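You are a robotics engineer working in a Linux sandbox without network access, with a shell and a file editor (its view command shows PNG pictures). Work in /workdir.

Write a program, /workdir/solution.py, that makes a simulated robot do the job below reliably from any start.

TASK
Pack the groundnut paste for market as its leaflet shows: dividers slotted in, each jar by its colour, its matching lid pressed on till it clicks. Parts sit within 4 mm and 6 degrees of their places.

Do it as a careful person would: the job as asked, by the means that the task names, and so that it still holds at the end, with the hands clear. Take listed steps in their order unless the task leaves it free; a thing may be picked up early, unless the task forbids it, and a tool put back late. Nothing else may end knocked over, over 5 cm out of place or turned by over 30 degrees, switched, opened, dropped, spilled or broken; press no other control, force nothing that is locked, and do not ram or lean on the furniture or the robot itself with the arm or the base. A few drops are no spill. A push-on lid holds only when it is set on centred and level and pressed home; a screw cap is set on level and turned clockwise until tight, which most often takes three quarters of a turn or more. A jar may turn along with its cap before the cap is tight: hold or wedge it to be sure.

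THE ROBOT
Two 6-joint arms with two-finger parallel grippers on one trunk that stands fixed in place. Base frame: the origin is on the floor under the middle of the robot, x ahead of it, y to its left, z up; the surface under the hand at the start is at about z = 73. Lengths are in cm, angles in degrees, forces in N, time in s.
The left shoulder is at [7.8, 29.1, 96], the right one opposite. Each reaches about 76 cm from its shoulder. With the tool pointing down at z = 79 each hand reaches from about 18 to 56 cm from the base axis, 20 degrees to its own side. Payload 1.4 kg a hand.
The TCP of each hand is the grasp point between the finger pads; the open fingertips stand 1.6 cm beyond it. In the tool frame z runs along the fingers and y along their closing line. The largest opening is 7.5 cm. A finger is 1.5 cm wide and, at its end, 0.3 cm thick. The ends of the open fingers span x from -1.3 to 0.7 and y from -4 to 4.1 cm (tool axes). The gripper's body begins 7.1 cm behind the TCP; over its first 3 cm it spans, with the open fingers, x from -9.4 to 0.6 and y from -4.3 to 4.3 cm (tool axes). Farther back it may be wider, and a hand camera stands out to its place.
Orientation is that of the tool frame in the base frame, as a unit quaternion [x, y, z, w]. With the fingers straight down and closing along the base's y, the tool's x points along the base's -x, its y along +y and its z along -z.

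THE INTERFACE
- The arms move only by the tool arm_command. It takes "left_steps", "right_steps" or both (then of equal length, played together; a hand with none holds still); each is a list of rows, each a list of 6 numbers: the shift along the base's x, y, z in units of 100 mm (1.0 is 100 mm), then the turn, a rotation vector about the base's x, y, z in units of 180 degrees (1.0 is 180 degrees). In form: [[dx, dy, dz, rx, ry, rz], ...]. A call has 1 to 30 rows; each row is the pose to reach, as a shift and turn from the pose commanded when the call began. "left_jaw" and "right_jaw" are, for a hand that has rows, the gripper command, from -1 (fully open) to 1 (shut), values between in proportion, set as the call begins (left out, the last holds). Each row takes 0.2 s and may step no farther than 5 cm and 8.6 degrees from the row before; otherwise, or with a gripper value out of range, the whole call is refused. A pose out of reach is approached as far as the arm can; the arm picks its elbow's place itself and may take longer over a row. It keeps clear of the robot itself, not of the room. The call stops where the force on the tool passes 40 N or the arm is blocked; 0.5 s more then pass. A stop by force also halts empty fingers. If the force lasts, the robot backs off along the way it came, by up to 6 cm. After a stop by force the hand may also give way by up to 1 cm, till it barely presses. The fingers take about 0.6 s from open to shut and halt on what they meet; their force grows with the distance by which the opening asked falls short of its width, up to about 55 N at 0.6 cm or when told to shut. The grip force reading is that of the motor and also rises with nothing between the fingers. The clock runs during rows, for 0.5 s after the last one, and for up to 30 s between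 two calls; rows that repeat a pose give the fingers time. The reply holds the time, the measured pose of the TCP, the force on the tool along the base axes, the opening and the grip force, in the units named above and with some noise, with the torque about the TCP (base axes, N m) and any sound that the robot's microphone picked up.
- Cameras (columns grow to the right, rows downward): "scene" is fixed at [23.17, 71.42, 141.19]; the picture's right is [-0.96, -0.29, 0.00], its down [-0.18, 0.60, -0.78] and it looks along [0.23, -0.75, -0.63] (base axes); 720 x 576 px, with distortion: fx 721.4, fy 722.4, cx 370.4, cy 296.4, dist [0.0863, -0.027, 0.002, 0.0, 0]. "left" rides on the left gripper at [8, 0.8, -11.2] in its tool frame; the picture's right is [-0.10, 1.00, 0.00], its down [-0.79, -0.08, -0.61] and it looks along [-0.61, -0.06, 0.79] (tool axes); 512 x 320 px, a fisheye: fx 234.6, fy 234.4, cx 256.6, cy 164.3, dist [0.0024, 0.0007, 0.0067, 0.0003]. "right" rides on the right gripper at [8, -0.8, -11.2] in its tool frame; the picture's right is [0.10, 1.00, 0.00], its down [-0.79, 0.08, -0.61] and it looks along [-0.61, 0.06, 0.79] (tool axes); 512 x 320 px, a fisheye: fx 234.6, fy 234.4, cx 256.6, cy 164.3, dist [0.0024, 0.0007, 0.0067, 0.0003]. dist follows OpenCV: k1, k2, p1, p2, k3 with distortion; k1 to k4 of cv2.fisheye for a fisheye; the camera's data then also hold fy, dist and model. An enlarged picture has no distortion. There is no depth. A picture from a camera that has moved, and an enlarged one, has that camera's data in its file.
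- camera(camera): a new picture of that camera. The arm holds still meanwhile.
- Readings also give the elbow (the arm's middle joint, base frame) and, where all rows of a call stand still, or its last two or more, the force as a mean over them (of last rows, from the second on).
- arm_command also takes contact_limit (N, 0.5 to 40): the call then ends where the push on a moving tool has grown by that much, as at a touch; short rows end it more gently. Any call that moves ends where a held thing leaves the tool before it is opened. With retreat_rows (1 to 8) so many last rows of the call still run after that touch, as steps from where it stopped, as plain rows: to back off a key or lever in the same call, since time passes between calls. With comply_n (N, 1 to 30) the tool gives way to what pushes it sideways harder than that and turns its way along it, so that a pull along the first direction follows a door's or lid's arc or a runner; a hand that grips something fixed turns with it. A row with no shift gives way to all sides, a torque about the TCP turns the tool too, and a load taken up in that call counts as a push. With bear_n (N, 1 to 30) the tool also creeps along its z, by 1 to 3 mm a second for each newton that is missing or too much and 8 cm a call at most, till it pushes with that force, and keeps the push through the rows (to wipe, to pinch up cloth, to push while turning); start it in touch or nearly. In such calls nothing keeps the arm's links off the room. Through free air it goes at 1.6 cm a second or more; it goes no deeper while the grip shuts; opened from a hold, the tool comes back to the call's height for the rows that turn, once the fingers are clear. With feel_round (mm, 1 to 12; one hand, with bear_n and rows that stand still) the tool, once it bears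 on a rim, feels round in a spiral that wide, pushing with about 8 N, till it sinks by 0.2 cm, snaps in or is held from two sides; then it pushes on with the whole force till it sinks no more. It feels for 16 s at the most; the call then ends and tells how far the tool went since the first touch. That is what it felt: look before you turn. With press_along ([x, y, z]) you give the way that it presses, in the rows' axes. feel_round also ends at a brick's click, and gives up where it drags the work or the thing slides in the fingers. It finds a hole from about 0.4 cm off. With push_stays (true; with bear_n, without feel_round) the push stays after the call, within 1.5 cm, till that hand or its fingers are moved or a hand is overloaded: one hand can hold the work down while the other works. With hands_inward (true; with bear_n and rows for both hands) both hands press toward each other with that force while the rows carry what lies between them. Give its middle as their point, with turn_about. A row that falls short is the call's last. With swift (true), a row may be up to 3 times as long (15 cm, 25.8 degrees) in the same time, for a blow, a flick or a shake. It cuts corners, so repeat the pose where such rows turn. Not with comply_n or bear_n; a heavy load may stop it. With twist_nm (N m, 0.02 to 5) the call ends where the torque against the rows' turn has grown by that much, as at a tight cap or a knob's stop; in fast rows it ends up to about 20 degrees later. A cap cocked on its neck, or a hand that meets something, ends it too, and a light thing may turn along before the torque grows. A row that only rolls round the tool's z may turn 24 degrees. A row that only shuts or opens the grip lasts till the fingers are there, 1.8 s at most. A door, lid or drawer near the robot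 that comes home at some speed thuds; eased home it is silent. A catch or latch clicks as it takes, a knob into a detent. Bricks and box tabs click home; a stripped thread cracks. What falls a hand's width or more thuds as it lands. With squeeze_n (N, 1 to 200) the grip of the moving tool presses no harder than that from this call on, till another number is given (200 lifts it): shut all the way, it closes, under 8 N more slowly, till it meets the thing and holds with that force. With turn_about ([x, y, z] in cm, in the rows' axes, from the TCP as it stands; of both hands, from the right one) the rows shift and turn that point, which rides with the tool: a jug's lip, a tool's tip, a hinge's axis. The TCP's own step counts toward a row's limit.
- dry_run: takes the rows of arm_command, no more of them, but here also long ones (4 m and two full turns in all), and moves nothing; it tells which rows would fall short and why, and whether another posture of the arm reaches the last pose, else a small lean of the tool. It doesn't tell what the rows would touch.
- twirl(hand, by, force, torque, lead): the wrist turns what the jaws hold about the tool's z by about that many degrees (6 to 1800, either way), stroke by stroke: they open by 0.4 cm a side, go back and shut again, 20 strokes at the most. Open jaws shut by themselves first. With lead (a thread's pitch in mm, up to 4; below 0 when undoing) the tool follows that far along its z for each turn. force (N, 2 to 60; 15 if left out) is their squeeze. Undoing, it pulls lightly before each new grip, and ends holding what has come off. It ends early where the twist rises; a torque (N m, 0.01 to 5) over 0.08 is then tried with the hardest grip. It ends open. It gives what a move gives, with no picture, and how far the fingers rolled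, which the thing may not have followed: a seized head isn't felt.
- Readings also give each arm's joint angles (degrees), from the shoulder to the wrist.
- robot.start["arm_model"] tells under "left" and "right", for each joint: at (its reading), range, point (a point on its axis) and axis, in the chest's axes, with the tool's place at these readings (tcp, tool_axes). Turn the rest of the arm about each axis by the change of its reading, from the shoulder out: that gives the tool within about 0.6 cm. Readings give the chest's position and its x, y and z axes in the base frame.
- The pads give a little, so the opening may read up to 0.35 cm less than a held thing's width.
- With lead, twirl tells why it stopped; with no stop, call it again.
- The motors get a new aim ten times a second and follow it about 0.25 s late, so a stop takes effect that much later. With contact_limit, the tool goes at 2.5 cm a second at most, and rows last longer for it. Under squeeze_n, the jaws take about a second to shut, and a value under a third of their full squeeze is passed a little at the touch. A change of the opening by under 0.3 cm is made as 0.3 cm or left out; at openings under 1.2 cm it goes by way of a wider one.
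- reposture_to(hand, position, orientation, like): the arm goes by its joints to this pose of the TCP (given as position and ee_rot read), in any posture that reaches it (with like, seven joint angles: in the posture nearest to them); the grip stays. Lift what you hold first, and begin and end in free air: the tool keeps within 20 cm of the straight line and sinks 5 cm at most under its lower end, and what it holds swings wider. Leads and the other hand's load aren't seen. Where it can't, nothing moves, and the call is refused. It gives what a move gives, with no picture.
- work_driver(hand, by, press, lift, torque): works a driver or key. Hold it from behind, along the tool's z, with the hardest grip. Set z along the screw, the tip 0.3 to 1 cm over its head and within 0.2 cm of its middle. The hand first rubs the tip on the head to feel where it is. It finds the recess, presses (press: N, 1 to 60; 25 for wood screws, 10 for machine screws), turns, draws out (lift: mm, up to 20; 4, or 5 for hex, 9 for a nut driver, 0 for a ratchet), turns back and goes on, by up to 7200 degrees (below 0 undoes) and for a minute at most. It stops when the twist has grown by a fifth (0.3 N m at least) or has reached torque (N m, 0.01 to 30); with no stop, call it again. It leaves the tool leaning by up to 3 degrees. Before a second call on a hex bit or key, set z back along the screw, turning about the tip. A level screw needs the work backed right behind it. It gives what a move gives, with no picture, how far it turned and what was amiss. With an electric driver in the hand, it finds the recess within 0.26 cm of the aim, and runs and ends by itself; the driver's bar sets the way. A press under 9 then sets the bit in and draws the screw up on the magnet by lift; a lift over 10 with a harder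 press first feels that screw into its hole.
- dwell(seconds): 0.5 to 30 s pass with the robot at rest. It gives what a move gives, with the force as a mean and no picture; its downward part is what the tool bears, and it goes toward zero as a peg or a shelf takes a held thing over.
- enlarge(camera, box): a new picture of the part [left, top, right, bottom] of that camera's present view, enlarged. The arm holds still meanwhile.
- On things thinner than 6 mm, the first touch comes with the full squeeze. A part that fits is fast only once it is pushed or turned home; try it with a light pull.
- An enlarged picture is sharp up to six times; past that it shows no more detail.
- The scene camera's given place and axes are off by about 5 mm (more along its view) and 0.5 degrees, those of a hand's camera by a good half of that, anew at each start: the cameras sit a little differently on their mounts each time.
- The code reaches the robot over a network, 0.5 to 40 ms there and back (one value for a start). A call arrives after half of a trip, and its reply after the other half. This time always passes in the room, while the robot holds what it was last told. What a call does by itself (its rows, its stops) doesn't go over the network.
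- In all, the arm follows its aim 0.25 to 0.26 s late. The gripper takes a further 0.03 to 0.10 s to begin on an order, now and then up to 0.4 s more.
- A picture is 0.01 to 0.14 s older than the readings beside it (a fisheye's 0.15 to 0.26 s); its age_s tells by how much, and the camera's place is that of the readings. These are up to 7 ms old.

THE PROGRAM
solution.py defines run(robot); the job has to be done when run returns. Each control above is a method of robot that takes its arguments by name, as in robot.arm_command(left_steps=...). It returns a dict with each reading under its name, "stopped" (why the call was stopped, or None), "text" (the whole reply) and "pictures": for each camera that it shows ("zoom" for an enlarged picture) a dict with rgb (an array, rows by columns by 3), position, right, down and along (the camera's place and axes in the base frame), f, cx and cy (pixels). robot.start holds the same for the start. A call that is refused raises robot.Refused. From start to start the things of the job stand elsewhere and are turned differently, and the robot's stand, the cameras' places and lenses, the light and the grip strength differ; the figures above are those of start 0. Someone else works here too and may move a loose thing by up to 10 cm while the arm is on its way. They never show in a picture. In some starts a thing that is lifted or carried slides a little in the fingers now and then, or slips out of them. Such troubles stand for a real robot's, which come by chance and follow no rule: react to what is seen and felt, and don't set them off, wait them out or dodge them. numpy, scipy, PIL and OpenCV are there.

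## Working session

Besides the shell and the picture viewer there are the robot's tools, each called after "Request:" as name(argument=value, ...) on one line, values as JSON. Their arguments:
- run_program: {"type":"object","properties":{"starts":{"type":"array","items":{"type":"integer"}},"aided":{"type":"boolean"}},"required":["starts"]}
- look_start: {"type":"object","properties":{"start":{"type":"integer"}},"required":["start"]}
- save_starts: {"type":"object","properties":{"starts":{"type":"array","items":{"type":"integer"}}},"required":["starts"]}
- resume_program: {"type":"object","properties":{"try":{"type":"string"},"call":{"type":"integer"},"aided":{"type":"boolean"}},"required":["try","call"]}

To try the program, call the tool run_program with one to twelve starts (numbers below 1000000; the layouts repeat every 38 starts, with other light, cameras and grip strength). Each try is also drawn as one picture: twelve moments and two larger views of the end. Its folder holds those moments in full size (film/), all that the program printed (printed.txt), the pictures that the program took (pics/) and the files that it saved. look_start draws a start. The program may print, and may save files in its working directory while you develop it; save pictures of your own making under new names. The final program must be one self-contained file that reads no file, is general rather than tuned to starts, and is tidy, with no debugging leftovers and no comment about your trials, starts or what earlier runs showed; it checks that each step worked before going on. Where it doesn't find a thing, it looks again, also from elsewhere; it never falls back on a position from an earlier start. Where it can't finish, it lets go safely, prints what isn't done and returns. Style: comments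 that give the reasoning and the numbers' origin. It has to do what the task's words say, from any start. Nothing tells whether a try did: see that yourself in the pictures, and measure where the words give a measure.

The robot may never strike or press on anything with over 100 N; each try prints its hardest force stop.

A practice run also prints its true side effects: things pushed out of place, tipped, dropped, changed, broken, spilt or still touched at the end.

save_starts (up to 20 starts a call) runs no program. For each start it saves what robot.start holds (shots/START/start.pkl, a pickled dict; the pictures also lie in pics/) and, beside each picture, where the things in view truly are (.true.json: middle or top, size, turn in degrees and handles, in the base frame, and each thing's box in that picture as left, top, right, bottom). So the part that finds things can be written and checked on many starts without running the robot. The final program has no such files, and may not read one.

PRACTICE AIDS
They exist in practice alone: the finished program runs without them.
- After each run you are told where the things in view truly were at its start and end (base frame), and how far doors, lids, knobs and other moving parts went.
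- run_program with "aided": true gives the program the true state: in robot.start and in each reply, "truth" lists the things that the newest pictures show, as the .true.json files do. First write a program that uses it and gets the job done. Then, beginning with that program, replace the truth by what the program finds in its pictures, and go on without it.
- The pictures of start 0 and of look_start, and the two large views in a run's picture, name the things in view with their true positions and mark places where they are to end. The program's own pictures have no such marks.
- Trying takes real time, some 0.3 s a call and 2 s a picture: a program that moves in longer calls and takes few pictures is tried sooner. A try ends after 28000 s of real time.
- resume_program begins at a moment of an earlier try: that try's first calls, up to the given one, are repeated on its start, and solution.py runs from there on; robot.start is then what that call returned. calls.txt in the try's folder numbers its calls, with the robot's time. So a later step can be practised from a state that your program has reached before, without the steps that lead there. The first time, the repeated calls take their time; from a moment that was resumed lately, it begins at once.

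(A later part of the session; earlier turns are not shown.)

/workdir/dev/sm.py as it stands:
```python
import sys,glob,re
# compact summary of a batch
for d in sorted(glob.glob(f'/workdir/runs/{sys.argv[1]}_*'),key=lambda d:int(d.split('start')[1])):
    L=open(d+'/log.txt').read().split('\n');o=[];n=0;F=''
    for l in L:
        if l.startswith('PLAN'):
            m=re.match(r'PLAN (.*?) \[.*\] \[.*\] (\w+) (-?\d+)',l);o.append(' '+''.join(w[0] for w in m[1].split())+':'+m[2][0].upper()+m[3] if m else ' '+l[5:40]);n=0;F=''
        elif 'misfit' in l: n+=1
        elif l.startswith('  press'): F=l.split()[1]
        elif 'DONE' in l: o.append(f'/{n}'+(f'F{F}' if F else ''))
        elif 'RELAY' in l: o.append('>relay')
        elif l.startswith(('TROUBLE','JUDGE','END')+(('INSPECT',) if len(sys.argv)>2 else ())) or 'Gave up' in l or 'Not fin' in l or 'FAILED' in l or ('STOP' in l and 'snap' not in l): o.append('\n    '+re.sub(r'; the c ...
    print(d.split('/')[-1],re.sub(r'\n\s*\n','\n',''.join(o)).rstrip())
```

Request:
run_program(starts=[306,311,313,317,319,322,328,329,330,335,337,340], aided=true)

```text
start 306: the program ran to its end; ended at 2173 s after 1104 calls; force stops 0; side effects: none; picture: runs/062_start306/film.png
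truly, at the start (base frame, cm): market crate middle [55.8, -10.1, 75.3], turned -89.0 degrees; long divider middle [45.2, -8.3, 75.6], turned -89.0 degrees; short divider middle [36.8, -8.4, 75.6], turned -89.0 degrees; short divider middle [41.0, -8.3, 75.6], turned -89.0 degrees; smooth paste jar middle [67.3, 6.6, 76.1], turned -162.0 degrees; smooth paste jar middle [55.5, 17.1, 76.1], turned -84.0 degrees; smooth paste jar middle [42.0, 7.7, 76.1], turned -59.0 degrees; crunchy paste jar middle [69.7, 16.1, 76.1], turned -168.0 degrees; crunchy paste jar middle [58.8, 8.0, 76.1], turned -75.0 degrees; crunchy paste jar middle [46.4, 16.7, 76.1], turned -51.0 degrees; jar lid middle [68.7, -34.7, 73.8], turned 174.0 degrees; jar lid middle [55.8, -26.2, 73.8], turned -1.0 degrees; jar lid middle [40.5, -34.0, 73.8], turned -1.0 degrees; jar lid middle [68.9, -23.6, 73.8], turned -20.0 degrees; jar lid middle [58.6, -33.9, 73.8], turned 94.0 degrees; jar lid middle [38.6, -23.2, 73.8], turned 176.0 degrees
truly, at the end (base frame, cm): market crate middle [53.0, -10.8, 75.3], turned -88.0 degrees; long divider middle [53.1, -10.8, 75.6], turned -88.0 degrees; short divider middle [52.9, -7.6, 75.6], turned -178.0 degrees; short divider middle [53.2, -14.1, 75.6], turned -178.0 degrees; smooth paste jar middle [49.6, -10.9, 76.9], turned -178.0 degrees; smooth paste jar middle [49.4, -4.4, 76.9], turned -131.0 degrees; smooth paste jar middle [50.1, -17.6, 76.9], turned -62.0 degrees; crunchy paste jar middle [56.2, -4.1, 76.9], turned 170.0 degrees; crunchy paste jar middle [56.4, -10.7, 76.9], turned -69.0 degrees; crunchy paste jar middle [56.5, -17.4, 76.9], turned -59.0 degrees; jar lid middle [49.4, -4.4, 79.6], turned 180.0 degrees; jar lid middle [49.6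, -10.9, 79.6], turned 88.0 degrees; jar lid middle [50.1, -17.6, 79.6], turned 21.0 degrees; jar lid middle [56.2, -4.1, 79.6], turned -44.0 degrees; jar lid middle [56.4, -10.7, 79.6], turned 129.0 degrees; jar lid middle [56.5, -17.4, 79.6], turned 172.0 degrees
The crate is packed.

start 311: the program ran to its end; ended at 1944 s after 982 calls; force stops 0; side effects: none; picture: runs/062_start311/film.png
truly, at the start (base frame, cm): market crate middle [56.2, -9.5, 75.3], turned -90.0 degrees; long divider middle [41.6, -7.7, 75.6], turned -99.0 degrees; short divider middle [33.2, -6.5, 75.6], turned -99.0 degrees; short divider middle [37.4, -7.1, 75.6], turned -99.0 degrees; smooth paste jar middle [64.2, 6.5, 76.1], turned 8.0 degrees; smooth paste jar middle [62.0, 16.4, 76.1], turned -86.0 degrees; smooth paste jar middle [44.6, 7.6, 76.1], turned -73.0 degrees; crunchy paste jar middle [71.9, 21.5, 76.1], turned 112.0 degrees; crunchy paste jar middle [55.1, 6.3, 76.1], turned -100.0 degrees; crunchy paste jar middle [36.1, 15.4, 76.1], turned -68.0 degrees; jar lid middle [63.3, -30.0, 73.8], turned -71.0 degrees; jar lid middle [53.3, -27.2, 73.8], turned -4.0 degrees; jar lid middle [45.7, -36.6, 73.8], turned -178.0 degrees; jar lid middle [68.6, -14.7, 73.8], turned -168.0 degrees; jar lid middle [55.6, -39.2, 73.8], turned -84.0 degrees; jar lid middle [42.0, -26.7, 73.8], turned 122.0 degrees
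truly, at the end (base frame, cm): market crate middle [53.5, -10.3, 75.3], turned -95.0 degrees; long divider middle [53.5, -10.3, 75.6], turned -95.0 degrees; short divider middle [53.8, -7.1, 75.6], turned 175.0 degrees; short divider middle [53.2, -13.6, 75.6], turned 175.0 degrees; smooth paste jar middle [50.2, -10.1, 76.9], turned -18.0 degrees; smooth paste jar middle [50.7, -3.5, 76.9], turned -119.0 degrees; smooth paste jar middle [49.6, -16.7, 76.9], turned -80.0 degrees; crunchy paste jar middle [56.4, -17.2, 76.9], turned 59.0 degrees; crunchy paste jar middle [57.4, -4.0, 76.9], turned -108.0 degrees; crunchy paste jar middle [56.7, -10.7, 76.9], turned -92.0 degrees; jar lid middle [50.7, -3.5, 79.6], turned -97.0 degrees; jar lid middle [50.2, -10.1, 79.6], turned -34.0 degrees; jar lid middle [49.6, -16.7, 79.6], turned -140.0 degrees; jar lid middle [56.7, -10.7, 79.6], turned -180.0 degrees; jar lid middle [57.4, -4.0, 79.6], turned -54.0 degrees; jar lid middle [56.4, -17.2, 79.6], turned 159.0 degrees
The crate is packed.

start 313: the program ran to its end; ended at 2304 s after 1139 calls; force stops 0; side effects: none; picture: runs/062_start313/film.png
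truly, at the start (base frame, cm): market crate middle [56.5, 1.5, 75.3], turned -90.0 degrees; long divider middle [44.3, 1.4, 75.6], turned -86.0 degrees; short divider middle [35.9, 0.8, 75.6], turned -86.0 degrees; short divider middle [40.1, 1.1, 75.6], turned -86.0 degrees; smooth paste jar middle [68.1, 17.9, 76.1], turned -35.0 degrees; smooth paste jar middle [55.2, 27.7, 76.1], turned 171.0 degrees; smooth paste jar middle [42.0, 16.6, 76.1], turned 13.0 degrees; crunchy paste jar middle [74.2, 27.3, 76.1], turned -178.0 degrees; crunchy paste jar middle [50.3, 17.7, 76.1], turned -100.0 degrees; crunchy paste jar middle [41.7, 26.3, 76.1], turned -51.0 degrees; jar lid middle [74.8, -29.2, 73.8], turned 162.0 degrees; jar lid middle [55.5, -15.8, 73.8], turned 27.0 degrees; jar lid middle [41.4, -22.5, 73.8], turned 1.0 degrees; jar lid middle [64.9, -16.6, 73.8], turned -7.0 degrees; jar lid middle [65.0, -26.8, 73.8], turned 32.0 degrees; jar lid middle [36.4, -13.5, 73.8], turned 9.0 degrees
truly, at the end (base frame, cm): market crate middle [53.6, 3.0, 75.3], turned -91.0 degrees; long divider middle [53.6, 3.0, 75.6], turned -91.0 degrees; short divider middle [53.7, 6.4, 75.6], turned -1.0 degrees; short divider middle [53.5, -0.2, 75.6], turned -1.0 degrees; smooth paste jar middle [50.2, -3.5, 76.9], turned -103.0 degrees; smooth paste jar middle [50.4, 3.0, 76.9], turned 144.0 degrees; smooth paste jar middle [50.4, 9.5, 76.9], turned -6.0 degrees; crunchy paste jar middle [56.8, -3.7, 76.9], turned 143.0 degrees; crunchy paste jar middle [57.0, 2.9, 76.9], turned -130.0 degrees; crunchy paste jar middle [57.0, 9.5, 76.9], turned -88.0 degrees; jar lid middle [50.4, 9.5, 79.6], turned -129.0 degrees; jar lid middle [50.2, -3.5, 79.6], turned 81.0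 degrees; jar lid middle [50.4, 3.0, 79.6], turned 29.0 degrees; jar lid middle [57.0, 2.9, 79.6], turned 10.0 degrees; jar lid middle [56.8, -3.7, 79.6], turned 78.0 degrees; jar lid middle [57.0, 9.5, 79.6], turned 30.0 degrees
Trouble: the yellow jar is not where it was.
Trouble: the yellow lid is not where it was.
The crate is packed.

start 317: the program ran to its end; ended at 1997 s after 1016 calls; force stops 0; side effects: none; picture: runs/062_start317/film.png
truly, at the start (base frame, cm): market crate middle [55.5, 6.7, 75.3], turned -87.0 degrees; long divider middle [41.9, 5.9, 75.6], turned -98.0 degrees; short divider middle [33.6, 7.0, 75.6], turned -98.0 degrees; short divider middle [37.7, 6.5, 75.6], turned -98.0 degrees; smooth paste jar middle [70.3, 8.2, 76.1], turned 66.0 degrees; smooth paste jar middle [67.2, 23.8, 76.1], turned 35.0 degrees; smooth paste jar middle [37.7, 21.8, 76.1], turned -55.0 degrees; crunchy paste jar middle [68.5, 33.0, 76.1], turned 133.0 degrees; crunchy paste jar middle [50.3, 23.1, 76.1], turned -89.0 degrees; crunchy paste jar middle [47.3, 31.7, 76.1], turned 77.0 degrees; jar lid middle [72.5, -25.9, 73.8], turned -154.0 degrees; jar lid middle [55.7, -14.4, 73.8], turned 20.0 degrees; jar lid middle [42.5, -20.2, 73.8], turned 12.0 degrees; jar lid middle [70.0, -7.4, 73.8], turned -32.0 degrees; jar lid middle [59.3, -24.9, 73.8], turned -95.0 degrees; jar lid middle [45.5, -12.2, 73.8], turned -81.0 degrees
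truly, at the end (base frame, cm): market crate middle [53.7, 7.5, 75.3], turned -85.0 degrees; long divider middle [53.7, 7.5, 75.6], turned -85.0 degrees; short divider middle [53.3, 10.8, 75.6], turned 5.0 degrees; short divider middle [53.9, 4.2, 75.6], turned 5.0 degrees; smooth paste jar middle [50.4, 7.1, 76.9], turned 52.0 degrees; smooth paste jar middle [50.8, 0.6, 76.9], turned -1.0 degrees; smooth paste jar middle [49.6, 13.8, 76.9], turned -84.0 degrees; crunchy paste jar middle [57.6, 1.3, 76.9], turned 89.0 degrees; crunchy paste jar middle [57.0, 7.8, 76.9], turned -101.0 degrees; crunchy paste jar middle [56.2, 14.4, 76.9], turned 48.0 degrees; jar lid middle [50.4, 7.1, 79.6], turned -107.0 degrees; jar lid middle [50.8, 0.6, 79.6], turned 7.0 degrees; jar lid middle [49.6, 13.8, 79.6], turned 55.0 degrees; jar lid middle [56.2, 14.4, 79.6], turned 19.0 degrees; jar lid middle [57.6, 1.3, 79.6], turned -70.0 degrees; jar lid middle [57.0, 7.8, 79.6], turned -57.0 degrees
Trouble: the red lid needs another hold.
The crate is packed.

start 319: the program ran to its end; ended at 2011 s after 964 calls; force stops 0; side effects: none; picture: runs/062_start319/film.png
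truly, at the start (base frame, cm): market crate middle [61.0, -0.6, 75.3], turned 174.0 degrees; long divider middle [41.5, 2.0, 75.6], turned -75.0 degrees; short divider middle [33.4, -0.2, 75.6], turned -75.0 degrees; short divider middle [37.5, 0.9, 75.6], turned -75.0 degrees; smooth paste jar middle [63.2, 16.4, 76.1], turned -128.0 degrees; smooth paste jar middle [53.9, 26.9, 76.1], turned -80.0 degrees; smooth paste jar middle [42.0, 18.5, 76.1], turned -86.0 degrees; crunchy paste jar middle [67.0, 28.1, 76.1], turned -33.0 degrees; crunchy paste jar middle [54.3, 16.0, 76.1], turned -101.0 degrees; crunchy paste jar middle [40.4, 27.0, 76.1], turned -73.0 degrees; jar lid middle [71.4, -28.6, 73.8], turned -129.0 degrees; jar lid middle [54.4, -20.0, 73.8], turned 23.0 degrees; jar lid middle [40.3, -25.1, 73.8], turned 40.0 degrees; jar lid middle [63.3, -19.9, 73.8], turned 12.0 degrees; jar lid middle [54.4, -29.8, 73.8], turned 14.0 degrees; jar lid middle [43.9, -12.6, 73.8], turned -3.0 degrees
truly, at the end (base frame, cm): market crate middle [58.2, -1.0, 75.3], turned 150.0 degrees; long divider middle [58.2, -1.0, 75.6], turned -30.0 degrees; short divider middle [61.1, -2.7, 75.6], turned -120.0 degrees; short divider middle [55.3, 0.7, 75.6], turned -120.0 degrees; smooth paste jar middle [59.9, 1.7, 76.9], turned -144.0 degrees; smooth paste jar middle [65.8, -1.3, 76.9], turned -174.0 degrees; smooth paste jar middle [54.1, 5.2, 76.9], turned -57.0 degrees; crunchy paste jar middle [62.3, -7.2, 76.9], turned -109.0 degrees; crunchy paste jar middle [50.8, -0.5, 76.9], turned -153.0 degrees; crunchy paste jar middle [56.6, -3.8, 76.9], turned -121.0 degrees; jar lid middle [65.8, -1.3, 79.6], turned -113.0 degrees; jar lid middle [54.1, 5.2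, 79.6], turned 41.0 degrees; jar lid middle [59.9, 1.7, 79.6], turned 76.0 degrees; jar lid middle [56.6, -3.8, 79.6], turned 30.0 degrees; jar lid middle [62.3, -7.2, 79.7], turned 137.0 degrees; jar lid middle [50.8, -0.5, 79.6], turned -2.0 degrees
The crate is packed.

start 322: the program ran to its end; ended at 2224 s after 1107 calls; force stops 0; side effects: none; picture: runs/062_start322/film.png
truly, at the start (base frame, cm): market crate middle [54.6, 6.5, 75.3], turned -90.0 degrees; long divider middle [42.0, 1.2, 75.6], turned -71.0 degrees; short divider middle [34.1, -1.5, 75.6], turned -71.0 degrees; short divider middle [38.0, -0.2, 75.6], turned -71.0 degrees; smooth paste jar middle [68.3, 9.6, 76.1], turned 159.0 degrees; smooth paste jar middle [54.5, 31.9, 76.1], turned -85.0 degrees; smooth paste jar middle [38.3, 20.9, 76.1], turned -137.0 degrees; crunchy paste jar middle [63.5, 25.6, 76.1], turned -39.0 degrees; crunchy paste jar middle [50.9, 23.3, 76.1], turned -96.0 degrees; crunchy paste jar middle [39.4, 31.2, 76.1], turned 168.0 degrees; jar lid middle [74.8, -23.7, 73.8], turned 113.0 degrees; jar lid middle [68.5, -2.3, 73.8], turned -179.0 degrees; jar lid middle [38.1, -24.4, 73.8], turned -109.0 degrees; jar lid middle [61.7, -12.2, 73.8], turned -149.0 degrees; jar lid middle [58.9, -21.0, 73.8], turned -161.0 degrees; jar lid middle [40.6, -15.7, 73.8], turned 75.0 degrees
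truly, at the end (base frame, cm): market crate middle [55.2, 9.5, 75.3], turned -99.0 degrees; long divider middle [55.2, 9.6, 75.6], turned -99.0 degrees; short divider middle [54.6, 6.3, 75.6], turned -9.0 degrees; short divider middle [55.6, 12.8, 75.6], turned -9.0 degrees; smooth paste jar middle [50.9, 3.5, 76.9], turned 143.0 degrees; smooth paste jar middle [51.9, 9.9, 76.9], turned -142.0 degrees; smooth paste jar middle [52.8, 16.6, 76.9], turned -176.0 degrees; crunchy paste jar middle [58.5, 9.0, 76.9], turned -88.0 degrees; crunchy paste jar middle [59.4, 15.7, 76.9], turned -145.0 degrees; crunchy paste jar middle [57.4, 2.5, 76.9], turned -26.0 degrees; jar lid middle [51.9, 9.9, 79.6], turned 137.0 degrees; jar lid middle [52.8, 16.6, 79.6], turned -123.0 degrees; jar lid middle [50.9, 3.5, 79.6], turned -74.0 degrees; jar lid middle [57.4, 2.5, 79.7], turned 158.0 degrees; jar lid middle [59.4, 15.7, 79.6], turned -150.0 degrees; jar lid middle [58.5, 9.0, 79.6], turned 100.0 degrees
Trouble: the crate is not where it was.
The crate is packed.

start 328: the program ran to its end; ended at 1778 s after 834 calls; force stops 8, the hardest at 42 N; side effects: none; picture: runs/062_start328/film.png
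truly, at the start (base frame, cm): market crate middle [59.5, 4.3, 75.3], turned 161.0 degrees; long divider middle [40.5, 7.9, 75.6], turned -79.0 degrees; short divider middle [32.2, 6.3, 75.6], turned -79.0 degrees; short divider middle [36.3, 7.1, 75.6], turned -79.0 degrees; smooth paste jar middle [65.6, 24.5, 76.1], turned -103.0 degrees; smooth paste jar middle [54.5, 31.9, 76.1], turned -85.0 degrees; smooth paste jar middle [42.6, 23.1, 76.1], turned -71.0 degrees; crunchy paste jar middle [66.3, 33.1, 76.1], turned -162.0 degrees; crunchy paste jar middle [54.3, 19.3, 76.1], turned -7.0 degrees; crunchy paste jar middle [44.1, 32.8, 76.1], turned -66.0 degrees; jar lid middle [77.4, -18.4, 73.8], turned -131.0 degrees; jar lid middle [52.5, -11.5, 73.8], turned -8.0 degrees; jar lid middle [46.5, -23.4, 73.8], turned 159.0 degrees; jar lid middle [64.1, -13.2, 73.8], turned 42.0 degrees; jar lid middle [59.8, -22.2, 73.8], turned -21.0 degrees; jar lid middle [42.8, -11.1, 73.8], turned 100.0 degrees
truly, at the end (base frame, cm): market crate middle [54.6, -1.2, 75.3], turned 147.0 degrees; long divider middle [54.7, -1.1, 75.6], turned -33.0 degrees; short divider middle [57.4, -2.9, 75.6], turned -123.0 degrees; short divider middle [52.0, 0.7, 75.6], turned -123.0 degrees; smooth paste jar middle [62.9, 5.5, 76.1], turned -91.0 degrees; smooth paste jar middle [54.5, 31.9, 76.1], turned -85.0 degrees; smooth paste jar middle [42.6, 23.1, 76.1], turned -71.0 degrees; crunchy paste jar middle [47.7, -0.2, 76.9], turned 101.0 degrees; crunchy paste jar middle [37.8, 12.8, 76.1], turned -12.0 degrees; crunchy paste jar middle [58.5, -7.3, 76.9], turned -117.0 degrees; jar lid middle [69.6, -19.0, 73.8], turned -129.0 degrees; jar lid middle [52.3, -11.8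, 73.8], turned -9.0 degrees; jar lid middle [46.5, -23.4, 73.8], turned 159.0 degrees; jar lid middle [64.1, -13.2, 73.8], turned 42.0 degrees; jar lid middle [59.8, -22.2, 73.8], turned -21.0 degrees; jar lid middle [42.8, -11.1, 73.8], turned 100.0 degrees
Trouble: the red jar needs another hold.
Trouble: the left arm was stopped: stopped in row 9 (left hand): the held thing left the tool; the commanded pose is now the measured one.
Trouble: the crate has moved by 3 cm and 6 degrees.
Trouble: the red jar does not enter its cell.
Trouble: the left arm was stopped: stopped in row 17 (left hand): the arm was blocked; the commanded pose is now the measured one.
Trouble: the left arm was stopped: stopped in row 15 (left hand): the force on the tool passed its limit at 40 N (the readings are from after the stop); the commanded pose is now the measured one.
Trouble: the left arm was stopped: stopped in row 15 (left hand): the force on the tool passed its limit at 40 N (the readings are from after the stop); the commanded pose is now the measured one.
Trouble: the left arm was stopped: stopped in row 15 (left hand): the force on the tool passed its limit at 40 N (the readings are from after the stop); the commanded pose is now the measured one.
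Trouble: the left arm was stopped: stopped in row 23 (left hand): the force on the tool passed its limit at 40 N (the readings are from after the stop); the commanded pose is now the measured one.
Trouble: the left arm was stopped: stopped in row 15 (left hand): the force on the tool passed its limit at 41 N (the readings are from after the stop); the commanded pose is now the measured one.
Trouble: the left arm was stopped: stopped in row 19 (left hand): the force on the tool passed its limit at 40 N (the readings are from after the stop); the commanded pose is now the measured one.
Trouble: the left arm was stopped: stopped in row 23 (left hand): the force on the tool passed its limit at 40 N (the readings are from after the stop); the commanded pose is now the measured one.
Gave up on the step of the red jars. Not done: red jars, yellow jars, red lids, yellow lids

start 329: the program ran to its end; ended at 2209 s after 1064 calls; force stops 0; side effects: none; picture: runs/062_start329/film.png
truly, at the start (base frame, cm): market crate middle [58.7, -4.7, 75.3], turned -171.0 degrees; long divider middle [40.2, -3.1, 75.6], turned -82.0 degrees; short divider middle [31.9, -4.2, 75.6], turned -82.0 degrees; short divider middle [36.1, -3.6, 75.6], turned -82.0 degrees; smooth paste jar middle [69.5, 9.6, 76.1], turned -110.0 degrees; smooth paste jar middle [58.4, 22.9, 76.1], turned -174.0 degrees; smooth paste jar middle [37.5, 12.1, 76.1], turned -89.0 degrees; crunchy paste jar middle [70.0, 19.5, 76.1], turned 23.0 degrees; crunchy paste jar middle [47.4, 10.9, 76.1], turned -111.0 degrees; crunchy paste jar middle [57.8, 13.8, 76.1], turned -76.0 degrees; jar lid middle [63.7, -31.6, 73.8], turned 39.0 degrees; jar lid middle [57.0, -20.2, 73.8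], turned 18.0 degrees; jar lid middle [35.6, -33.9, 73.8], turned 28.0 degrees; jar lid middle [66.7, -19.9, 73.8], turned 165.0 degrees; jar lid middle [49.0, -31.2, 73.8], turned 143.0 degrees; jar lid middle [40.9, -18.3, 73.8], turned -175.0 degrees
truly, at the end (base frame, cm): market crate middle [56.4, -2.3, 75.3], turned -160.0 degrees; long divider middle [56.5, -2.3, 75.6], turned -160.0 degrees; short divider middle [59.6, -1.1, 75.6], turned -70.0 degrees; short divider middle [53.4, -3.4, 75.6], turned -70.0 degrees; smooth paste jar middle [61.4, 3.1, 76.9], turned -121.0 degrees; smooth paste jar middle [49.1, -1.4, 76.9], turned 167.0 degrees; smooth paste jar middle [55.4, 0.7, 76.9], turned -83.0 degrees; crunchy paste jar middle [63.6, -3.0, 76.9], turned -13.0 degrees; crunchy paste jar middle [57.7, -5.3, 76.9], turned -99.0 degrees; crunchy paste jar middle [51.4, -7.6, 76.9], turned -81.0 degrees; jar lid middle [61.5, 3.1, 79.7], turned 99.0 degrees; jar lid middle [55.4, 0.7, 79.6], turned 41.0 degrees; jar lid middle [49.1, -1.4, 79.6], turned 63.0 degrees; jar lid middle [63.6, -3.0, 79.6], turned -180.0 degrees; jar lid middle [57.7, -5.3, 79.6], turned 139.0 degrees; jar lid middle [51.4, -7.6, 79.6], turned 148.0 degrees
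The crate is packed.

start 330: the program ran to its end; ended at 2859 s after 1364 calls; force stops 0; side effects: none; picture: runs/062_start330/film.png
truly, at the start (base frame, cm): market crate middle [61.5, 6.5, 75.3], turned -90.0 degrees; long divider middle [48.4, 5.7, 75.6], turned -97.0 degrees; short divider middle [40.1, 6.7, 75.6], turned -97.0 degrees; short divider middle [44.3, 6.2, 75.6], turned -97.0 degrees; smooth paste jar middle [75.5, 12.2, 76.1], turned -71.0 degrees; smooth paste jar middle [56.9, 29.6, 76.1], turned -80.0 degrees; smooth paste jar middle [41.1, 23.3, 76.1], turned 37.0 degrees; crunchy paste jar middle [70.9, 28.3, 76.1], turned 150.0 degrees; crunchy paste jar middle [60.4, 22.0, 76.1], turned 92.0 degrees; crunchy paste jar middle [40.4, 33.3, 76.1], turned 86.0 degrees; jar lid middle [70.6, -20.4, 73.8], turned -146.0 degrees; jar lid middle [63.0, -11.6, 73.8], turned -10.0 degrees; jar lid middle [45.0, -24.3, 73.8], turned 77.0 degrees; jar lid middle [75.0, -2.7, 73.8], turned 90.0 degrees; jar lid middle [56.7, -24.2, 73.8], turned 68.0 degrees; jar lid middle [50.5, -10.0, 73.8], turned -50.0 degrees
truly, at the end (base frame, cm): market crate middle [57.9, 4.5, 75.3], turned -65.0 degrees; long divider middle [57.8, 4.4, 75.6], turned -65.0 degrees; short divider middle [59.3, 1.5, 75.6], turned -155.0 degrees; short divider middle [56.5, 7.4, 75.6], turned 25.0 degrees; smooth paste jar middle [57.8, -2.8, 76.9], turned -80.0 degrees; smooth paste jar middle [52.4, 8.8, 76.9], turned -101.0 degrees; smooth paste jar middle [54.8, 2.7, 76.9], turned 32.0 degrees; crunchy paste jar middle [63.8, -0.3, 76.9], turned 171.0 degrees; crunchy paste jar middle [58.3, 11.7, 76.9], turned 79.0 degrees;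 crunchy paste jar middle [60.8, 5.7, 76.9], turned -28.0 degrees; jar lid middle [70.6, -20.4, 73.8], turned -146.0 degrees; jar lid middle [63.0, -11.6, 73.8], turned -10.0 degrees; jar lid middle [45.0, -24.3, 73.8], turned 77.0 degrees; jar lid middle [60.8, 5.8, 79.7], turned 93.0 degrees; jar lid middle [63.8, -0.3, 79.6], turned 171.0 degrees; jar lid middle [48.1, 19.9, 73.8], turned 98.0 degrees
Trouble: the left arm was stopped: stopped in row 4 (left hand): the arm was blocked (hand on something outside); the commanded pose is now the measured one.
Trouble: the left arm was stopped: stopped in row 4 (left hand): the arm was blocked (hand on something outside); the commanded pose is now the measured one.
Trouble: the left arm was stopped: stopped in row 4 (left hand): the arm was blocked (hand on something outside); the commanded pose is now the measured one.
Trouble: the red lid is not where it was.
Trouble: the red lid is not where it was.
Trouble: the red lid does not go on its jar.
Trouble: the red lid is not where it was.
Trouble: the fingers closed to 0.0 cm on the red lid.
Trouble: the fingers closed to 0.0 cm on the red lid.
Trouble: the fingers closed to 0.0 cm on the red lid.
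Trouble: the fingers closed to 0.0 cm on the red lid.
Trouble: the fingers closed to 0.0 cm on the red lid.
Trouble: the fingers closed to 0.0 cm on the red lid.
Trouble: the fingers closed to 0.0 cm on the red lid.
Trouble: the fingers closed to 0.0 cm on the red lid.
Trouble: the fingers closed to 0.0 cm on the red lid.
Trouble: the fingers closed to 0.0 cm on the red lid.
Gave up on the step of the red lids. Not done: red lids, yellow lids

start 335: the program ran to its end; ended at 1968 s after 1005 calls; force stops 0; side effects: none; picture: runs/062_start335/film.png
truly, at the start (base frame, cm): market crate middle [56.5, 6.5, 75.3], turned -90.0 degrees; long divider middle [39.4, 6.0, 75.6], turned -91.0 degrees; short divider middle [31.0, 6.2, 75.6], turned -91.0 degrees; short divider middle [35.2, 6.1, 75.6], turned -91.0 degrees; smooth paste jar middle [67.2, 23.6, 76.1], turned -102.0 degrees; smooth paste jar middle [50.8, 32.3, 76.1], turned 35.0 degrees; smooth paste jar middle [43.0, 22.0, 76.1], turned -62.0 degrees; crunchy paste jar middle [60.0, 32.5, 76.1], turned -99.0 degrees; crunchy paste jar middle [54.8, 22.2, 76.1], turned -78.0 degrees; crunchy paste jar middle [36.2, 31.2, 76.1], turned 70.0 degrees; jar lid middle [69.0, -14.5, 73.8], turned 74.0 degrees; jar lid middle [53.9, -9.6, 73.8], turned 23.0 degrees; jar lid middle [42.4, -18.7, 73.8], turned 33.0 degrees; jar lid middle [69.5, 1.7, 73.8], turned 6.0 degrees; jar lid middle [60.3, -23.6, 73.8], turned -19.0 degrees; jar lid middle [35.0, -9.3, 73.8], turned 1.0 degrees
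truly, at the end (base frame, cm): market crate middle [54.0, 8.0, 75.3], turned -88.0 degrees; long divider middle [54.0, 8.0, 75.6], turned -87.0 degrees; short divider middle [53.8, 11.4, 75.6], turned 2.0 degrees; short divider middle [54.1, 4.7, 75.6], turned 2.0 degrees; smooth paste jar middle [50.5, 14.5, 76.9], turned -142.0 degrees; smooth paste jar middle [51.0, 1.3, 76.9], turned -12.0 degrees; smooth paste jar middle [50.7, 7.8, 76.9], turned -81.0 degrees; crunchy paste jar middle [57.5, 1.4, 76.9], turned -145.0 degrees; crunchy paste jar middle [57.0, 14.7, 76.9], turned -125.0 degrees; crunchy paste jar middle [57.1, 8.2, 76.9], turned 9.0 degrees; jar lid middle [50.5, 14.5, 79.6], turned 166.0 degrees; jar lid middle [50.7, 7.8, 79.6], turned 42.0 degrees; jar lid middle [51.0, 1.3, 79.6], turned 82.0 degrees; jar lid middle [57.5, 1.4, 79.6], turned 13.0 degrees; jar lid middle [57.1, 8.2, 79.6], turned -6.0 degrees; jar lid middle [57.0, 14.7, 79.6], turned 7.0 degrees
Trouble: the red jar is not where it was.
The crate is packed.

start 337: the program ran to its end; ended at 2113 s after 1024 calls; force stops 0; side effects: none; picture: runs/062_start337/film.png
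truly, at the start (base frame, cm): market crate middle [60.3, 6.0, 75.3], turned -85.0 degrees; long divider middle [46.5, 5.1, 75.6], turned -79.0 degrees; short divider middle [38.2, 3.6, 75.6], turned -79.0 degrees; short divider middle [42.4, 4.4, 75.6], turned -79.0 degrees; smooth paste jar middle [68.6, 23.4, 76.1], turned 94.0 degrees; smooth paste jar middle [54.5, 31.9, 76.1], turned -85.0 degrees; smooth paste jar middle [43.4, 20.5, 76.1], turned 12.0 degrees; crunchy paste jar middle [63.3, 32.3, 76.1], turned -60.0 degrees; crunchy paste jar middle [54.8, 23.0, 76.1], turned -73.0 degrees; crunchy paste jar middle [35.5, 31.0, 76.1], turned -46.0 degrees; jar lid middle [77.1, -16.5, 73.8], turned -49.0 degrees; jar lid middle [54.3, -10.3, 73.8], turned 6.0 degrees; jar lid middle [36.1, -14.7, 73.8], turned -167.0 degrees; jar lid middle [67.9, -11.6, 73.8], turned -4.0 degrees; jar lid middle [56.0, -20.8, 73.8], turned 149.0 degrees; jar lid middle [45.8, -13.4, 73.8], turned -20.0 degrees
truly, at the end (base frame, cm): market crate middle [59.5, 9.2, 75.3], turned -78.0 degrees; long divider middle [59.6, 9.3, 75.6], turned -78.0 degrees; short divider middle [60.3, 6.0, 75.6], turned 13.0 degrees; short divider middle [58.9, 12.5, 75.6], turned 12.0 degrees; smooth paste jar middle [54.8, 14.9, 76.9], turned 68.0 degrees; smooth paste jar middle [57.7, 2.0, 76.9], turned -119.0 degrees; smooth paste jar middle [56.3, 8.5, 76.9], turned -3.0 degrees; crunchy paste jar middle [64.2, 3.5, 76.9], turned -89.0 degrees; crunchy paste jar middle [61.4, 16.4, 76.9], turned -53.0 degrees; crunchy paste jar middle [62.8, 9.9, 76.9], turned -80.0 degrees; jar lid middle [54.8, 14.9, 79.6], turned -2.0 degrees; jar lid middle [57.7, 2.0, 79.6], turned 18.0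 degrees; jar lid middle [56.3, 8.5, 79.6], turned -136.0 degrees; jar lid middle [61.4, 16.4, 79.6], turned 24.0 degrees; jar lid middle [62.8, 9.9, 79.6], turned -161.0 degrees; jar lid middle [64.2, 3.5, 79.6], turned 2.0 degrees
Trouble: the yellow jar is not where it was.
The crate is packed.

start 340: the program ran to its end; ended at 1812 s after 888 calls; force stops 0; side effects: none; picture: runs/062_start340/film.png
truly, at the start (base frame, cm): market crate middle [56.0, -5.0, 75.3], turned -89.0 degrees; long divider middle [40.7, 4.0, 75.6], turned -105.0 degrees; short divider middle [32.6, 6.2, 75.6], turned -105.0 degrees; short divider middle [36.6, 5.1, 75.6], turned -105.0 degrees; smooth paste jar middle [69.1, 8.8, 76.1], turned 19.0 degrees; smooth paste jar middle [56.8, 22.8, 76.1], turned -5.0 degrees; smooth paste jar middle [49.8, 12.4, 76.1], turned -126.0 degrees; crunchy paste jar middle [69.5, 17.6, 76.1], turned 68.0 degrees; crunchy paste jar middle [59.0, 11.3, 76.1], turned 1.0 degrees; crunchy paste jar middle [45.7, 23.0, 76.1], turned -59.0 degrees; jar lid middle [72.5, -33.5, 73.8], turned -118.0 degrees; jar lid middle [53.4, -20.7, 73.8], turned -5.0 degrees; jar lid middle [44.8, -32.9, 73.8], turned 45.0 degrees; jar lid middle [68.4, -24.0, 73.8], turned 160.0 degrees; jar lid middle [55.4, -32.4, 73.8], turned 17.0 degrees; jar lid middle [38.5, -14.1, 73.8], turned -8.0 degrees
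truly, at the end (base frame, cm): market crate middle [53.6, -5.0, 75.3], turned -90.0 degrees; long divider middle [53.7, -5.0, 75.6], turned -90.0 degrees; short divider middle [53.7, -8.3, 75.6], turned -180.0 degrees; short divider middle [53.7, -1.8, 75.6], turned -180.0 degrees; smooth paste jar middle [50.4, -11.7, 76.9], turned -8.0 degrees; smooth paste jar middle [50.4, -5.1, 76.9], turned -49.0 degrees; smooth paste jar middle [50.2, 1.7, 76.9], turned -147.0 degrees; crunchy paste jar middle [57.0, -5.1, 76.9], turned 34.0 degrees; crunchy paste jar middle [56.9, 1.6, 76.9], turned -24.0 degrees; crunchy paste jar middle [56.9, -11.6, 76.9], turned -89.0 degrees; jar lid middle [50.2, 1.7, 79.6], turned -68.0 degrees; jar lid middle [50.4, -5.1, 79.6], turned -78.0 degrees; jar lid middle [50.4, -11.7, 79.6], turned 41.0 degrees; jar lid middle [56.9, 1.6, 79.6], turned -173.0 degrees; jar lid middle [56.9, -11.5, 79.7], turned 39.0 degrees; jar lid middle [57.0, -5.1, 79.6], turned -11.0 degrees
The crate is packed.
```

```bash
cd /workdir/dev; python3 sm.py 062 | cut -c1-420
```

```text
062_start306  sr:L12/0 ld:R26/16 sd:R12/9 sd:R19/5 rj:L45/5 rj:L26>relay rj:R37/6 rj:R26/6 yj:R19/5 yj:L49>relay yj:R12/5 yj:L26/5 rl:R41/4F20 rl:R19/4F20 rl:R26/4F20 yl:R12/4F20 yl:R12/4F20 yl:R41>relay yl:R19/4F20 f:R32/4 f:R19/3 f:R19/2 f:R26/3 f:R19/5 f:R19/5 f:R19/3
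    JUDGE 15  l1/-0 s1/-0 s1/-0 j1/0 j1/0 j2/0 j1/0 j1/0 j1/0 l1/-0 l1/-0 l2/-0 l1/-0 l1/-0 l1/-0
    END calls 1104 clock 2173.2 real 2171 cpu 240
062_start311  ld:R26/9 sd:R19/5 sd:R12/15 f:R45 rj:R37/5 rj:R26/5 rj:L49>relay rj:R19/5 yj:L26/5 yj:L37/5 yj:R19/5 rl:R26/9F20 rl:R26/5F20 rl:R19/4F20 yl:R19/4F20 yl:R26/4F20 yl:R12/4F27 f:R32/0 f:R26/2 f:R19/2 f:R19/2 f:R19/2 f:R19/2 f:R32/2
    JUDGE 15  l0/-0 s1/-0 s0/-0 j1/0 j1/0 j1/0 j2/0 j0/0 j1/0 l1/-0 l1/-0 l1/-0 l1/-0 l0/-0 l2/-0
    END calls 982 clock 1943.5 real 2012 cpu 219
062_start313  sr:L12/0 sc:L12/0 ld:L19/8 sd:L19/6 sd:L12/6 rj:L26/5 rj:L26/5 rj:L57>relay rj:R26/5 yj:L19
    TROUBLE the yellow jar is not where it was take 1814 grip 1767 look 1756 sight 1178 call 373
    yj:L19/6 yj:L12/5 yj:L37/5 rl:L19/10F20 rl:R26/9F20 rl:R32/9F20 yl:R49>relay yl:L12/4F20 yl:R19/15F20 yl:R12
    TROUBLE the yellow lid is not where it was advance 2745 deliver 2682 cap 2163 sight 1178 call 882
    yl:R19/4F20 pb:L43/0 f:L26/3 f:R26/3 f:L32/2 f:L19/2 f:R19/2 f:L26/2
    JUDGE 15  l0/-0 s1/-0 s1/-0 j0/0 j1/0 j2/0 j0/0 j1/0 j0/0 l2/-0 l0/-0 l1/-0 l1/-0 l0/-0 l0/-0
    END calls 1139 clock 2304.5 real 2387 cpu 292
062_start317  ld:L19/7 sd:L19/8 sd:L12/6 f:L53 rj:L37/6 rj:L26/6 rj:L19/5 yj:L37/5 yj:L19/5 yj:L19/5 rl:R32/9F20 rl:L26/4F20 rl:R45
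    TROUBLE the red lid needs another hold <genexpr> 2782 advance 2744 take 1814 grip 1776 call 560
    f:R49 rl:L19/10F20 yl:R26/4F20 yl:R45>relay yl:L19/4F20 yl:R12>relay yl:L19/4F27 f:L32/3 f:L26/2 f:L19/3 f:L26/2 f:L19/3 f:L19/3
    JUDGE 15  l0/-0 s1/-0 s1/-0 j1/0 j2/0 j2/0 j1/0 j0/0 j2/0 l1/-0 l2/-0 l2/-0 l2/-0 l1/-0 l0/-0
    END calls 1016 clock 1997.3 real 2020 cpu 213
062_start319  sr:L12/0 sc:L19/0 ld:L19/5 sd:R32/12 sd:R26/6 rj:L12>relay rj:L37>relay rj:R32/5 rj:R26/5 rj:L19/5 yj:L45/5 yj:L32/5 yj:L19/5 rl:R32/4F20 rl:R26/5F20 rl:R19/4F20 yl:R45/5F20 yl:R12>relay yl:R12>relay yl:L32/9F20 yl:L19/4F27 pb:L43/0 f:R37/2 f:R26/3 f:L37/2
    JUDGE 15  l0/-0 s1/-0 s1/-0 j2/0 j3/0 j1/0 j1/0 j1/0 j1/0 l3/-0 l1/-0 l2/-0 l1/-0 l1/1 l1/-0
    END calls 964 clock 2010.6 real 2119 cpu 279
062_start322  ld:L19/6 sd:L19/5 sd:L12/8 d:R52/0 d:R60/0 rj:L32/5 rj:L19/6 rj:L26/6 yj:L19/5 yj:L49>relay yj:L19/6 yj:L19/5 rl:R32
    SOUND/STOP  stopped in row 16 right hand: the arm was blocked hand on something outside 1161.3 call 582
   /4F27 rl:L26/4F20 rl:R19>relay rl:L19/6F20 yl:R26/4F20 yl:R45>relay yl:L12
    TROUBLE the crate is not where it was cap 2152 arrive 1964 look 1942 sight_crate 1155 call 796
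   /4F20 yl:R37>relay yl:L19/4F20 pb:L43/0 pb:L43/0 f:L32/3 f:L26/5 f:L19/2 f:L12/2 f:L26/2
    JUDGE 15  l1/-0 s1/-0 s1/-0 j0/0 j1/0 j2/0 j0/0 j2/0 j0/0 l1/-0 l2/-0 l0/-0 l0/1 l2/-0 l0/-0
    END calls 1107 clock 2223.7 real 2244 cpu 272
062_start328  sr:L12/0 sc:L19/0 ld:L19/8 sd:R32/10 sd:R26/8 d:R52/0 rj:L12>relay rj:R32/5 rj:L37
    TROUBLE the red jar needs another hold <genexpr> 2782 advance 2744 take 1814 grip 1776 call 355
    rj:L45
    SOUND/STOP  stopped in row 9 left hand: the held thing left the tool 805.7 call 373
    TROUBLE the left arm was stopped: stopped in row 9 left hand: the held thing left the tool take 1818 ease 992 _p 2868 play 947 call 373
    TROUBLE the crate has moved by 3 cm and 6 degrees deliver 2683 stand_in 2094 arrive 1964 look 1945 call 378
   /33 rj:L19
    TROUBLE the red jar does not enter its cell <genexpr> 2782 advance 2745 deliver 2683 stand_in 2096 call 603
    SOUND/STOP  stopped in row 17 left hand: the arm was blocked 1377.2 call 633
    TROUBLE the left arm was stopped: stopped in row 17 left hand: the arm was blocked lower 1985 ease 992 _p 2868 play 947 call 633
    SOUND/STOP  stopped in row 15 left hand: the force on the tool passed its limit at 40 N the readings are from after the stop 1515.7 call 699
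    TROUBLE the left arm was stopped: stopped in row 15 left hand: the force on the tool passed its limit at 40 N the readings are from after the stop bear 1990 bear 1015 _p 2868 play 947 call 699
    SOUND/STOP  stopped in row 15 left hand: the force on the tool passed its limit at 40 N the readings are from after the stop 1539.5 call 711
    TROUBLE the left arm was stopped: stopped in row 15 left hand: the force on the tool passed its limit at 40 N the readings are from after the stop bear 1990 bear 1015 _p 2868 play 947 call 711
    SOUND/STOP  stopped in row 15 left hand: the force on the tool passed its limit at 40 N the readings are from after the stop 1564.5 call 724
    TROUBLE the left arm was stopped: stopped in row 15 left hand: the force on the tool passed its limit at 40 N the readings are from after the stop bear 1990 bear 1015 _p 2868 play 947 call 724
    SOUND/STOP  stopped in row 23 left hand: the force on the tool passed its limit at 40 N the readings are from after the stop 1606.2 call 746
    TROUBLE the left arm was stopped: stopped in row 23 left hand: the force on the tool passed its limit at 40 N the readings are from after the stop bear 1990 bear 1015 _p 2868 play 947 call 746
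    SOUND/STOP  stopped in row 15 left hand: the force on the tool passed its limit at 41 N the readings are from after the stop 1675.4 call 783
    TROUBLE the left arm was stopped: stopped in row 15 left hand: the force on the tool passed its limit at 41 N the readings are from after the stop bear 1990 bear 1015 _p 2868 play 947 call 783
    SOUND/STOP  stopped in row 19 left hand: the force on the tool passed its limit at 40 N the readings are from after the stop 1715.7 call 804
    TROUBLE the left arm was stopped: stopped in row 19 left hand: the force on the tool passed its limit at 40 N the readings are from after the stop bear 1990 bear 1015 _p 2868 play 947 call 804
    SOUND/STOP  stopped in row 23 left hand: the force on the tool passed its limit at 40 N the readings are from after the stop 1757.5 call 826
    TROUBLE the left arm was stopped: stopped in row 23 left hand: the force on the tool passed its limit at 40 N the readings are from after the stop bear 1990 bear 1015 _p 2868 play 947 call 826
    PRINT Gave up on the step of the red jars. Not done: red jars yellow jars red lids yellow lids
    SOUND/STOP  stopped in row 20 left hand: the force on the tool passed its limit at 42 N the readings are from after the stop 1762.5 call 827
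    JUDGE 5  l1/-0 s1/-0 s2/-0 j5/0! j3/0
    END calls 834 clock 1778.4 real 2192 cpu 267
062_start329  sr:L12/0 sc:R19/0 ld:R26/15 sd:L32/13 sd:L26/16 rj:L45/6 rj:R32/5 rj:L32/5 yj:L49/6 yj:L26/5 yj:L19/5 rl:R37/4F20 rl:R26/4F20 rl:R12/4F20 yl:R32>relay yl:L32/4F27 yl:R26/4F27 yl:R12/4F20 pb:L43/0 f:R45/4 f:R32/5 f:R19/2 f:L26/2 f:L19/3
    JUDGE 15  l1/-0 s1/-0 s1/-0 j1/0 j1/0 j2/0 j2/0 j2/0 j1/0 l0/1 l2/-0 l1/-0 l2/-0 l2/-0 l1/-0
    END calls 1064 clock 2209.2 real 2340 cpu 340
062_start330  sr:R12/0 sc:L26/0 ld:L26/8 sd:R32/10 sd:L32/6 d:L60
    SOUND/STOP  stopped in row 4 left hand: the arm was blocked hand on something outside 577.6 call 266
    TROUBLE the left arm was stopped: stopped in row 4 left hand: the arm was blocked hand on something outside draw_along 2458 bear 1015 _p 2868 play 947 call 268
    d:L64
    SOUND/STOP  stopped in row 4 left hand: the arm was blocked hand on something outside 624.5 call 281
    TROUBLE the left arm was stopped: stopped in row 4 left hand: the arm was blocked hand on something outside draw_along 2458 bear 1015 _p 2868 play 947 call 283
    d:L68
    SOUND/STOP  stopped in row 4 left hand: the arm was blocked hand on something outside 680.3 call 304
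    TROUBLE the left arm was stopped: stopped in row 4 left hand: the arm was blocked hand on something outside draw_along 2458 bear 1015 _p 2868 play 947 call 306
    d:L60/0 d:R60
    TROUBLE the red lid is not where it was fetch_far_thing 2534 drag 2480 draw_along 2454 sight 1178 call 369
    d:R56
    TROUBLE the red lid is not where it was fetch_far_thing 2534 drag 2480 draw_along 2454 sight 1178 call 395
    d:R56/0 rj:L57/5 rj:L37/5 rj:L32/5 yj:L41/7 yj:L32/6 yj:L19/5 rl:R45/10F27 rl:L37
    TROUBLE the red lid does not go on its jar <genexpr> 2782 advance 2745 deliver 2682 cap 2157 call 974
    TROUBLE the red lid is not where it was advance 2731 deliver 2682 cap 2163 sight 1178 call 1066
    rl:R49
    SOUND/STOP  stopped in row 16 right hand: the arm was blocked hand on something outside 2348.3 call 1119
   /4F27 rl:L26
    TROUBLE the fingers closed to 0.0 cm on the red lid <genexpr> 2782 advance 2744 take 1814 grip 1800 call 1135
    rl:L26
    TROUBLE the fingers closed to 0.0 cm on the red lid <genexpr> 2782 advance 2744 take 1814 grip 1800 call 1161
    rl:L26
    TROUBLE the fingers closed to 0.0 cm on the red lid <genexpr> 2782 advance 2744 take 1814 grip 1800 call 1185
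    rl:L26
    TROUBLE the fingers closed to 0.0 cm on the red lid <genexpr> 2782 advance 2744 take 1814 grip 1800 call 1209
    rl:L26
    TROUBLE the fingers closed to 0.0 cm on the red lid <genexpr> 2782 advance 2744 take 1814 grip 1800 call 1233
    rl:L26
    TROUBLE the fingers closed to 0.0 cm on the red lid <genexpr> 2782 advance 2744 take 1814 grip 1800 call 1257
    rl:L26
    TROUBLE the fingers closed to 0.0 cm on the red lid <genexpr> 2782 advance 2744 take 1814 grip 1800 call 1286
    rl:L26
    TROUBLE the fingers closed to 0.0 cm on the red lid <genexpr> 2782 advance 2744 take 1814 grip 1800 call 1311
    rl:L26
    TROUBLE the fingers closed to 0.0 cm on the red lid <genexpr> 2782 advance 2744 take 1814 grip 1800 call 1335
    rl:L26
    TROUBLE the fingers closed to 0.0 cm on the red lid <genexpr> 2782 advance 2744 take 1814 grip 1800 call 1359
    PRINT Gave up on the step of the red lids. Not done: red lids yellow lids
    JUDGE 11  l1/-0 s0/-0 s1/-0 j1/0 j4/0! j4/0! j2/0 j3/0 j2/0 l1/1 l2/-0
    END calls 1364 clock 2858.8 real 2898 cpu 425
062_start335  sc:L12/0 ld:L26/6 sd:L19/6 sd:L12/6 d:R56/0 rj:L32/5 rj:L19
    TROUBLE the red jar is not where it was take 1814 grip 1767 look 1756 sight 1178 call 295
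    rj:L19/5 rj:L26/6 yj:L41/5 yj:L19/5 yj:L19/5 rl:R32/4F20 rl:R26>relay rl:L26/4F27 rl:L19/4F20 yl:R19/4F20 yl:R26/4F20 yl:R45>relay yl:L12/4F20 pb:L43/0 f:R37/1 f:L32/3 f:L26/2 f:L26/4 f:L32/2 f:L19/2
    JUDGE 15  l0/-0 s1/-0 s0/-0 j0/0 j1/0 j1/0 j1/0 j1/0 j2/0 l0/-0 l1/-0 l1/-0 l1/-0 l2/-0 l1/-0
    END calls 1005 clock 1968.0 real 2050 cpu 256
062_start337  sr:L12/0 sc:L19/0 ld:L19/13 sd:L26/8 sd:L12/6 d:R56/0 rj:L32/5 rj:L26/5 rj:L19/6 yj:L19/5 yj:L19/5 yj:L41
    TROUBLE the yellow jar is not where it was take 1814 grip 1783 look 1756 sight 1178 call 480
    yj:L26/5 rl:L32/4F20 rl:R12>relay rl:R45>relay rl:L26/6F27 rl:L19/4F27 yl:R26/4F20 yl:L19/5F20 yl:R49>relay yl:L12/4F20 pb:L43/0 pb:L43/0 f:L45/2 f:L32/2 f:L26/2 f:L19/4
    JUDGE 15  l1/-0 s1/-0 s1/-0 j1/0 j1/0 j0/0 j1/0 j1/0 j1/0 l1/-0 l1/-0 l0/-0 l1/-0 l1/-0 l1/-0
    END calls 1024 clock 2113.3 real 2164 cpu 263
062_start340  ld:R26/9 sd:R26/6 sd:R19/6 rj:L41/5 rj:L12>relay rj:R26/5 rj:L32/5 yj:L45/5 yj:L26/5 yj:L19/5 rl:R26/4F20 rl:R37/4F20 rl:R26/4F27 yl:R12/4F27 yl:R19/4F20 yl:R45>relay yl:L19/9F20 f:L32/3 f:R26/4 f:R19/2 f:R19/4
    JUDGE 15  l1/-0 s1/-0 s1/-0 j1/0 j1/0 j1/0 j1/0 j0/0 j0/0 l1/-0 l1/-0 l1/-0 l0/-0 l1/1 l1/-0
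    END calls 888 clock 1811.9 real 1853 cpu 204
```

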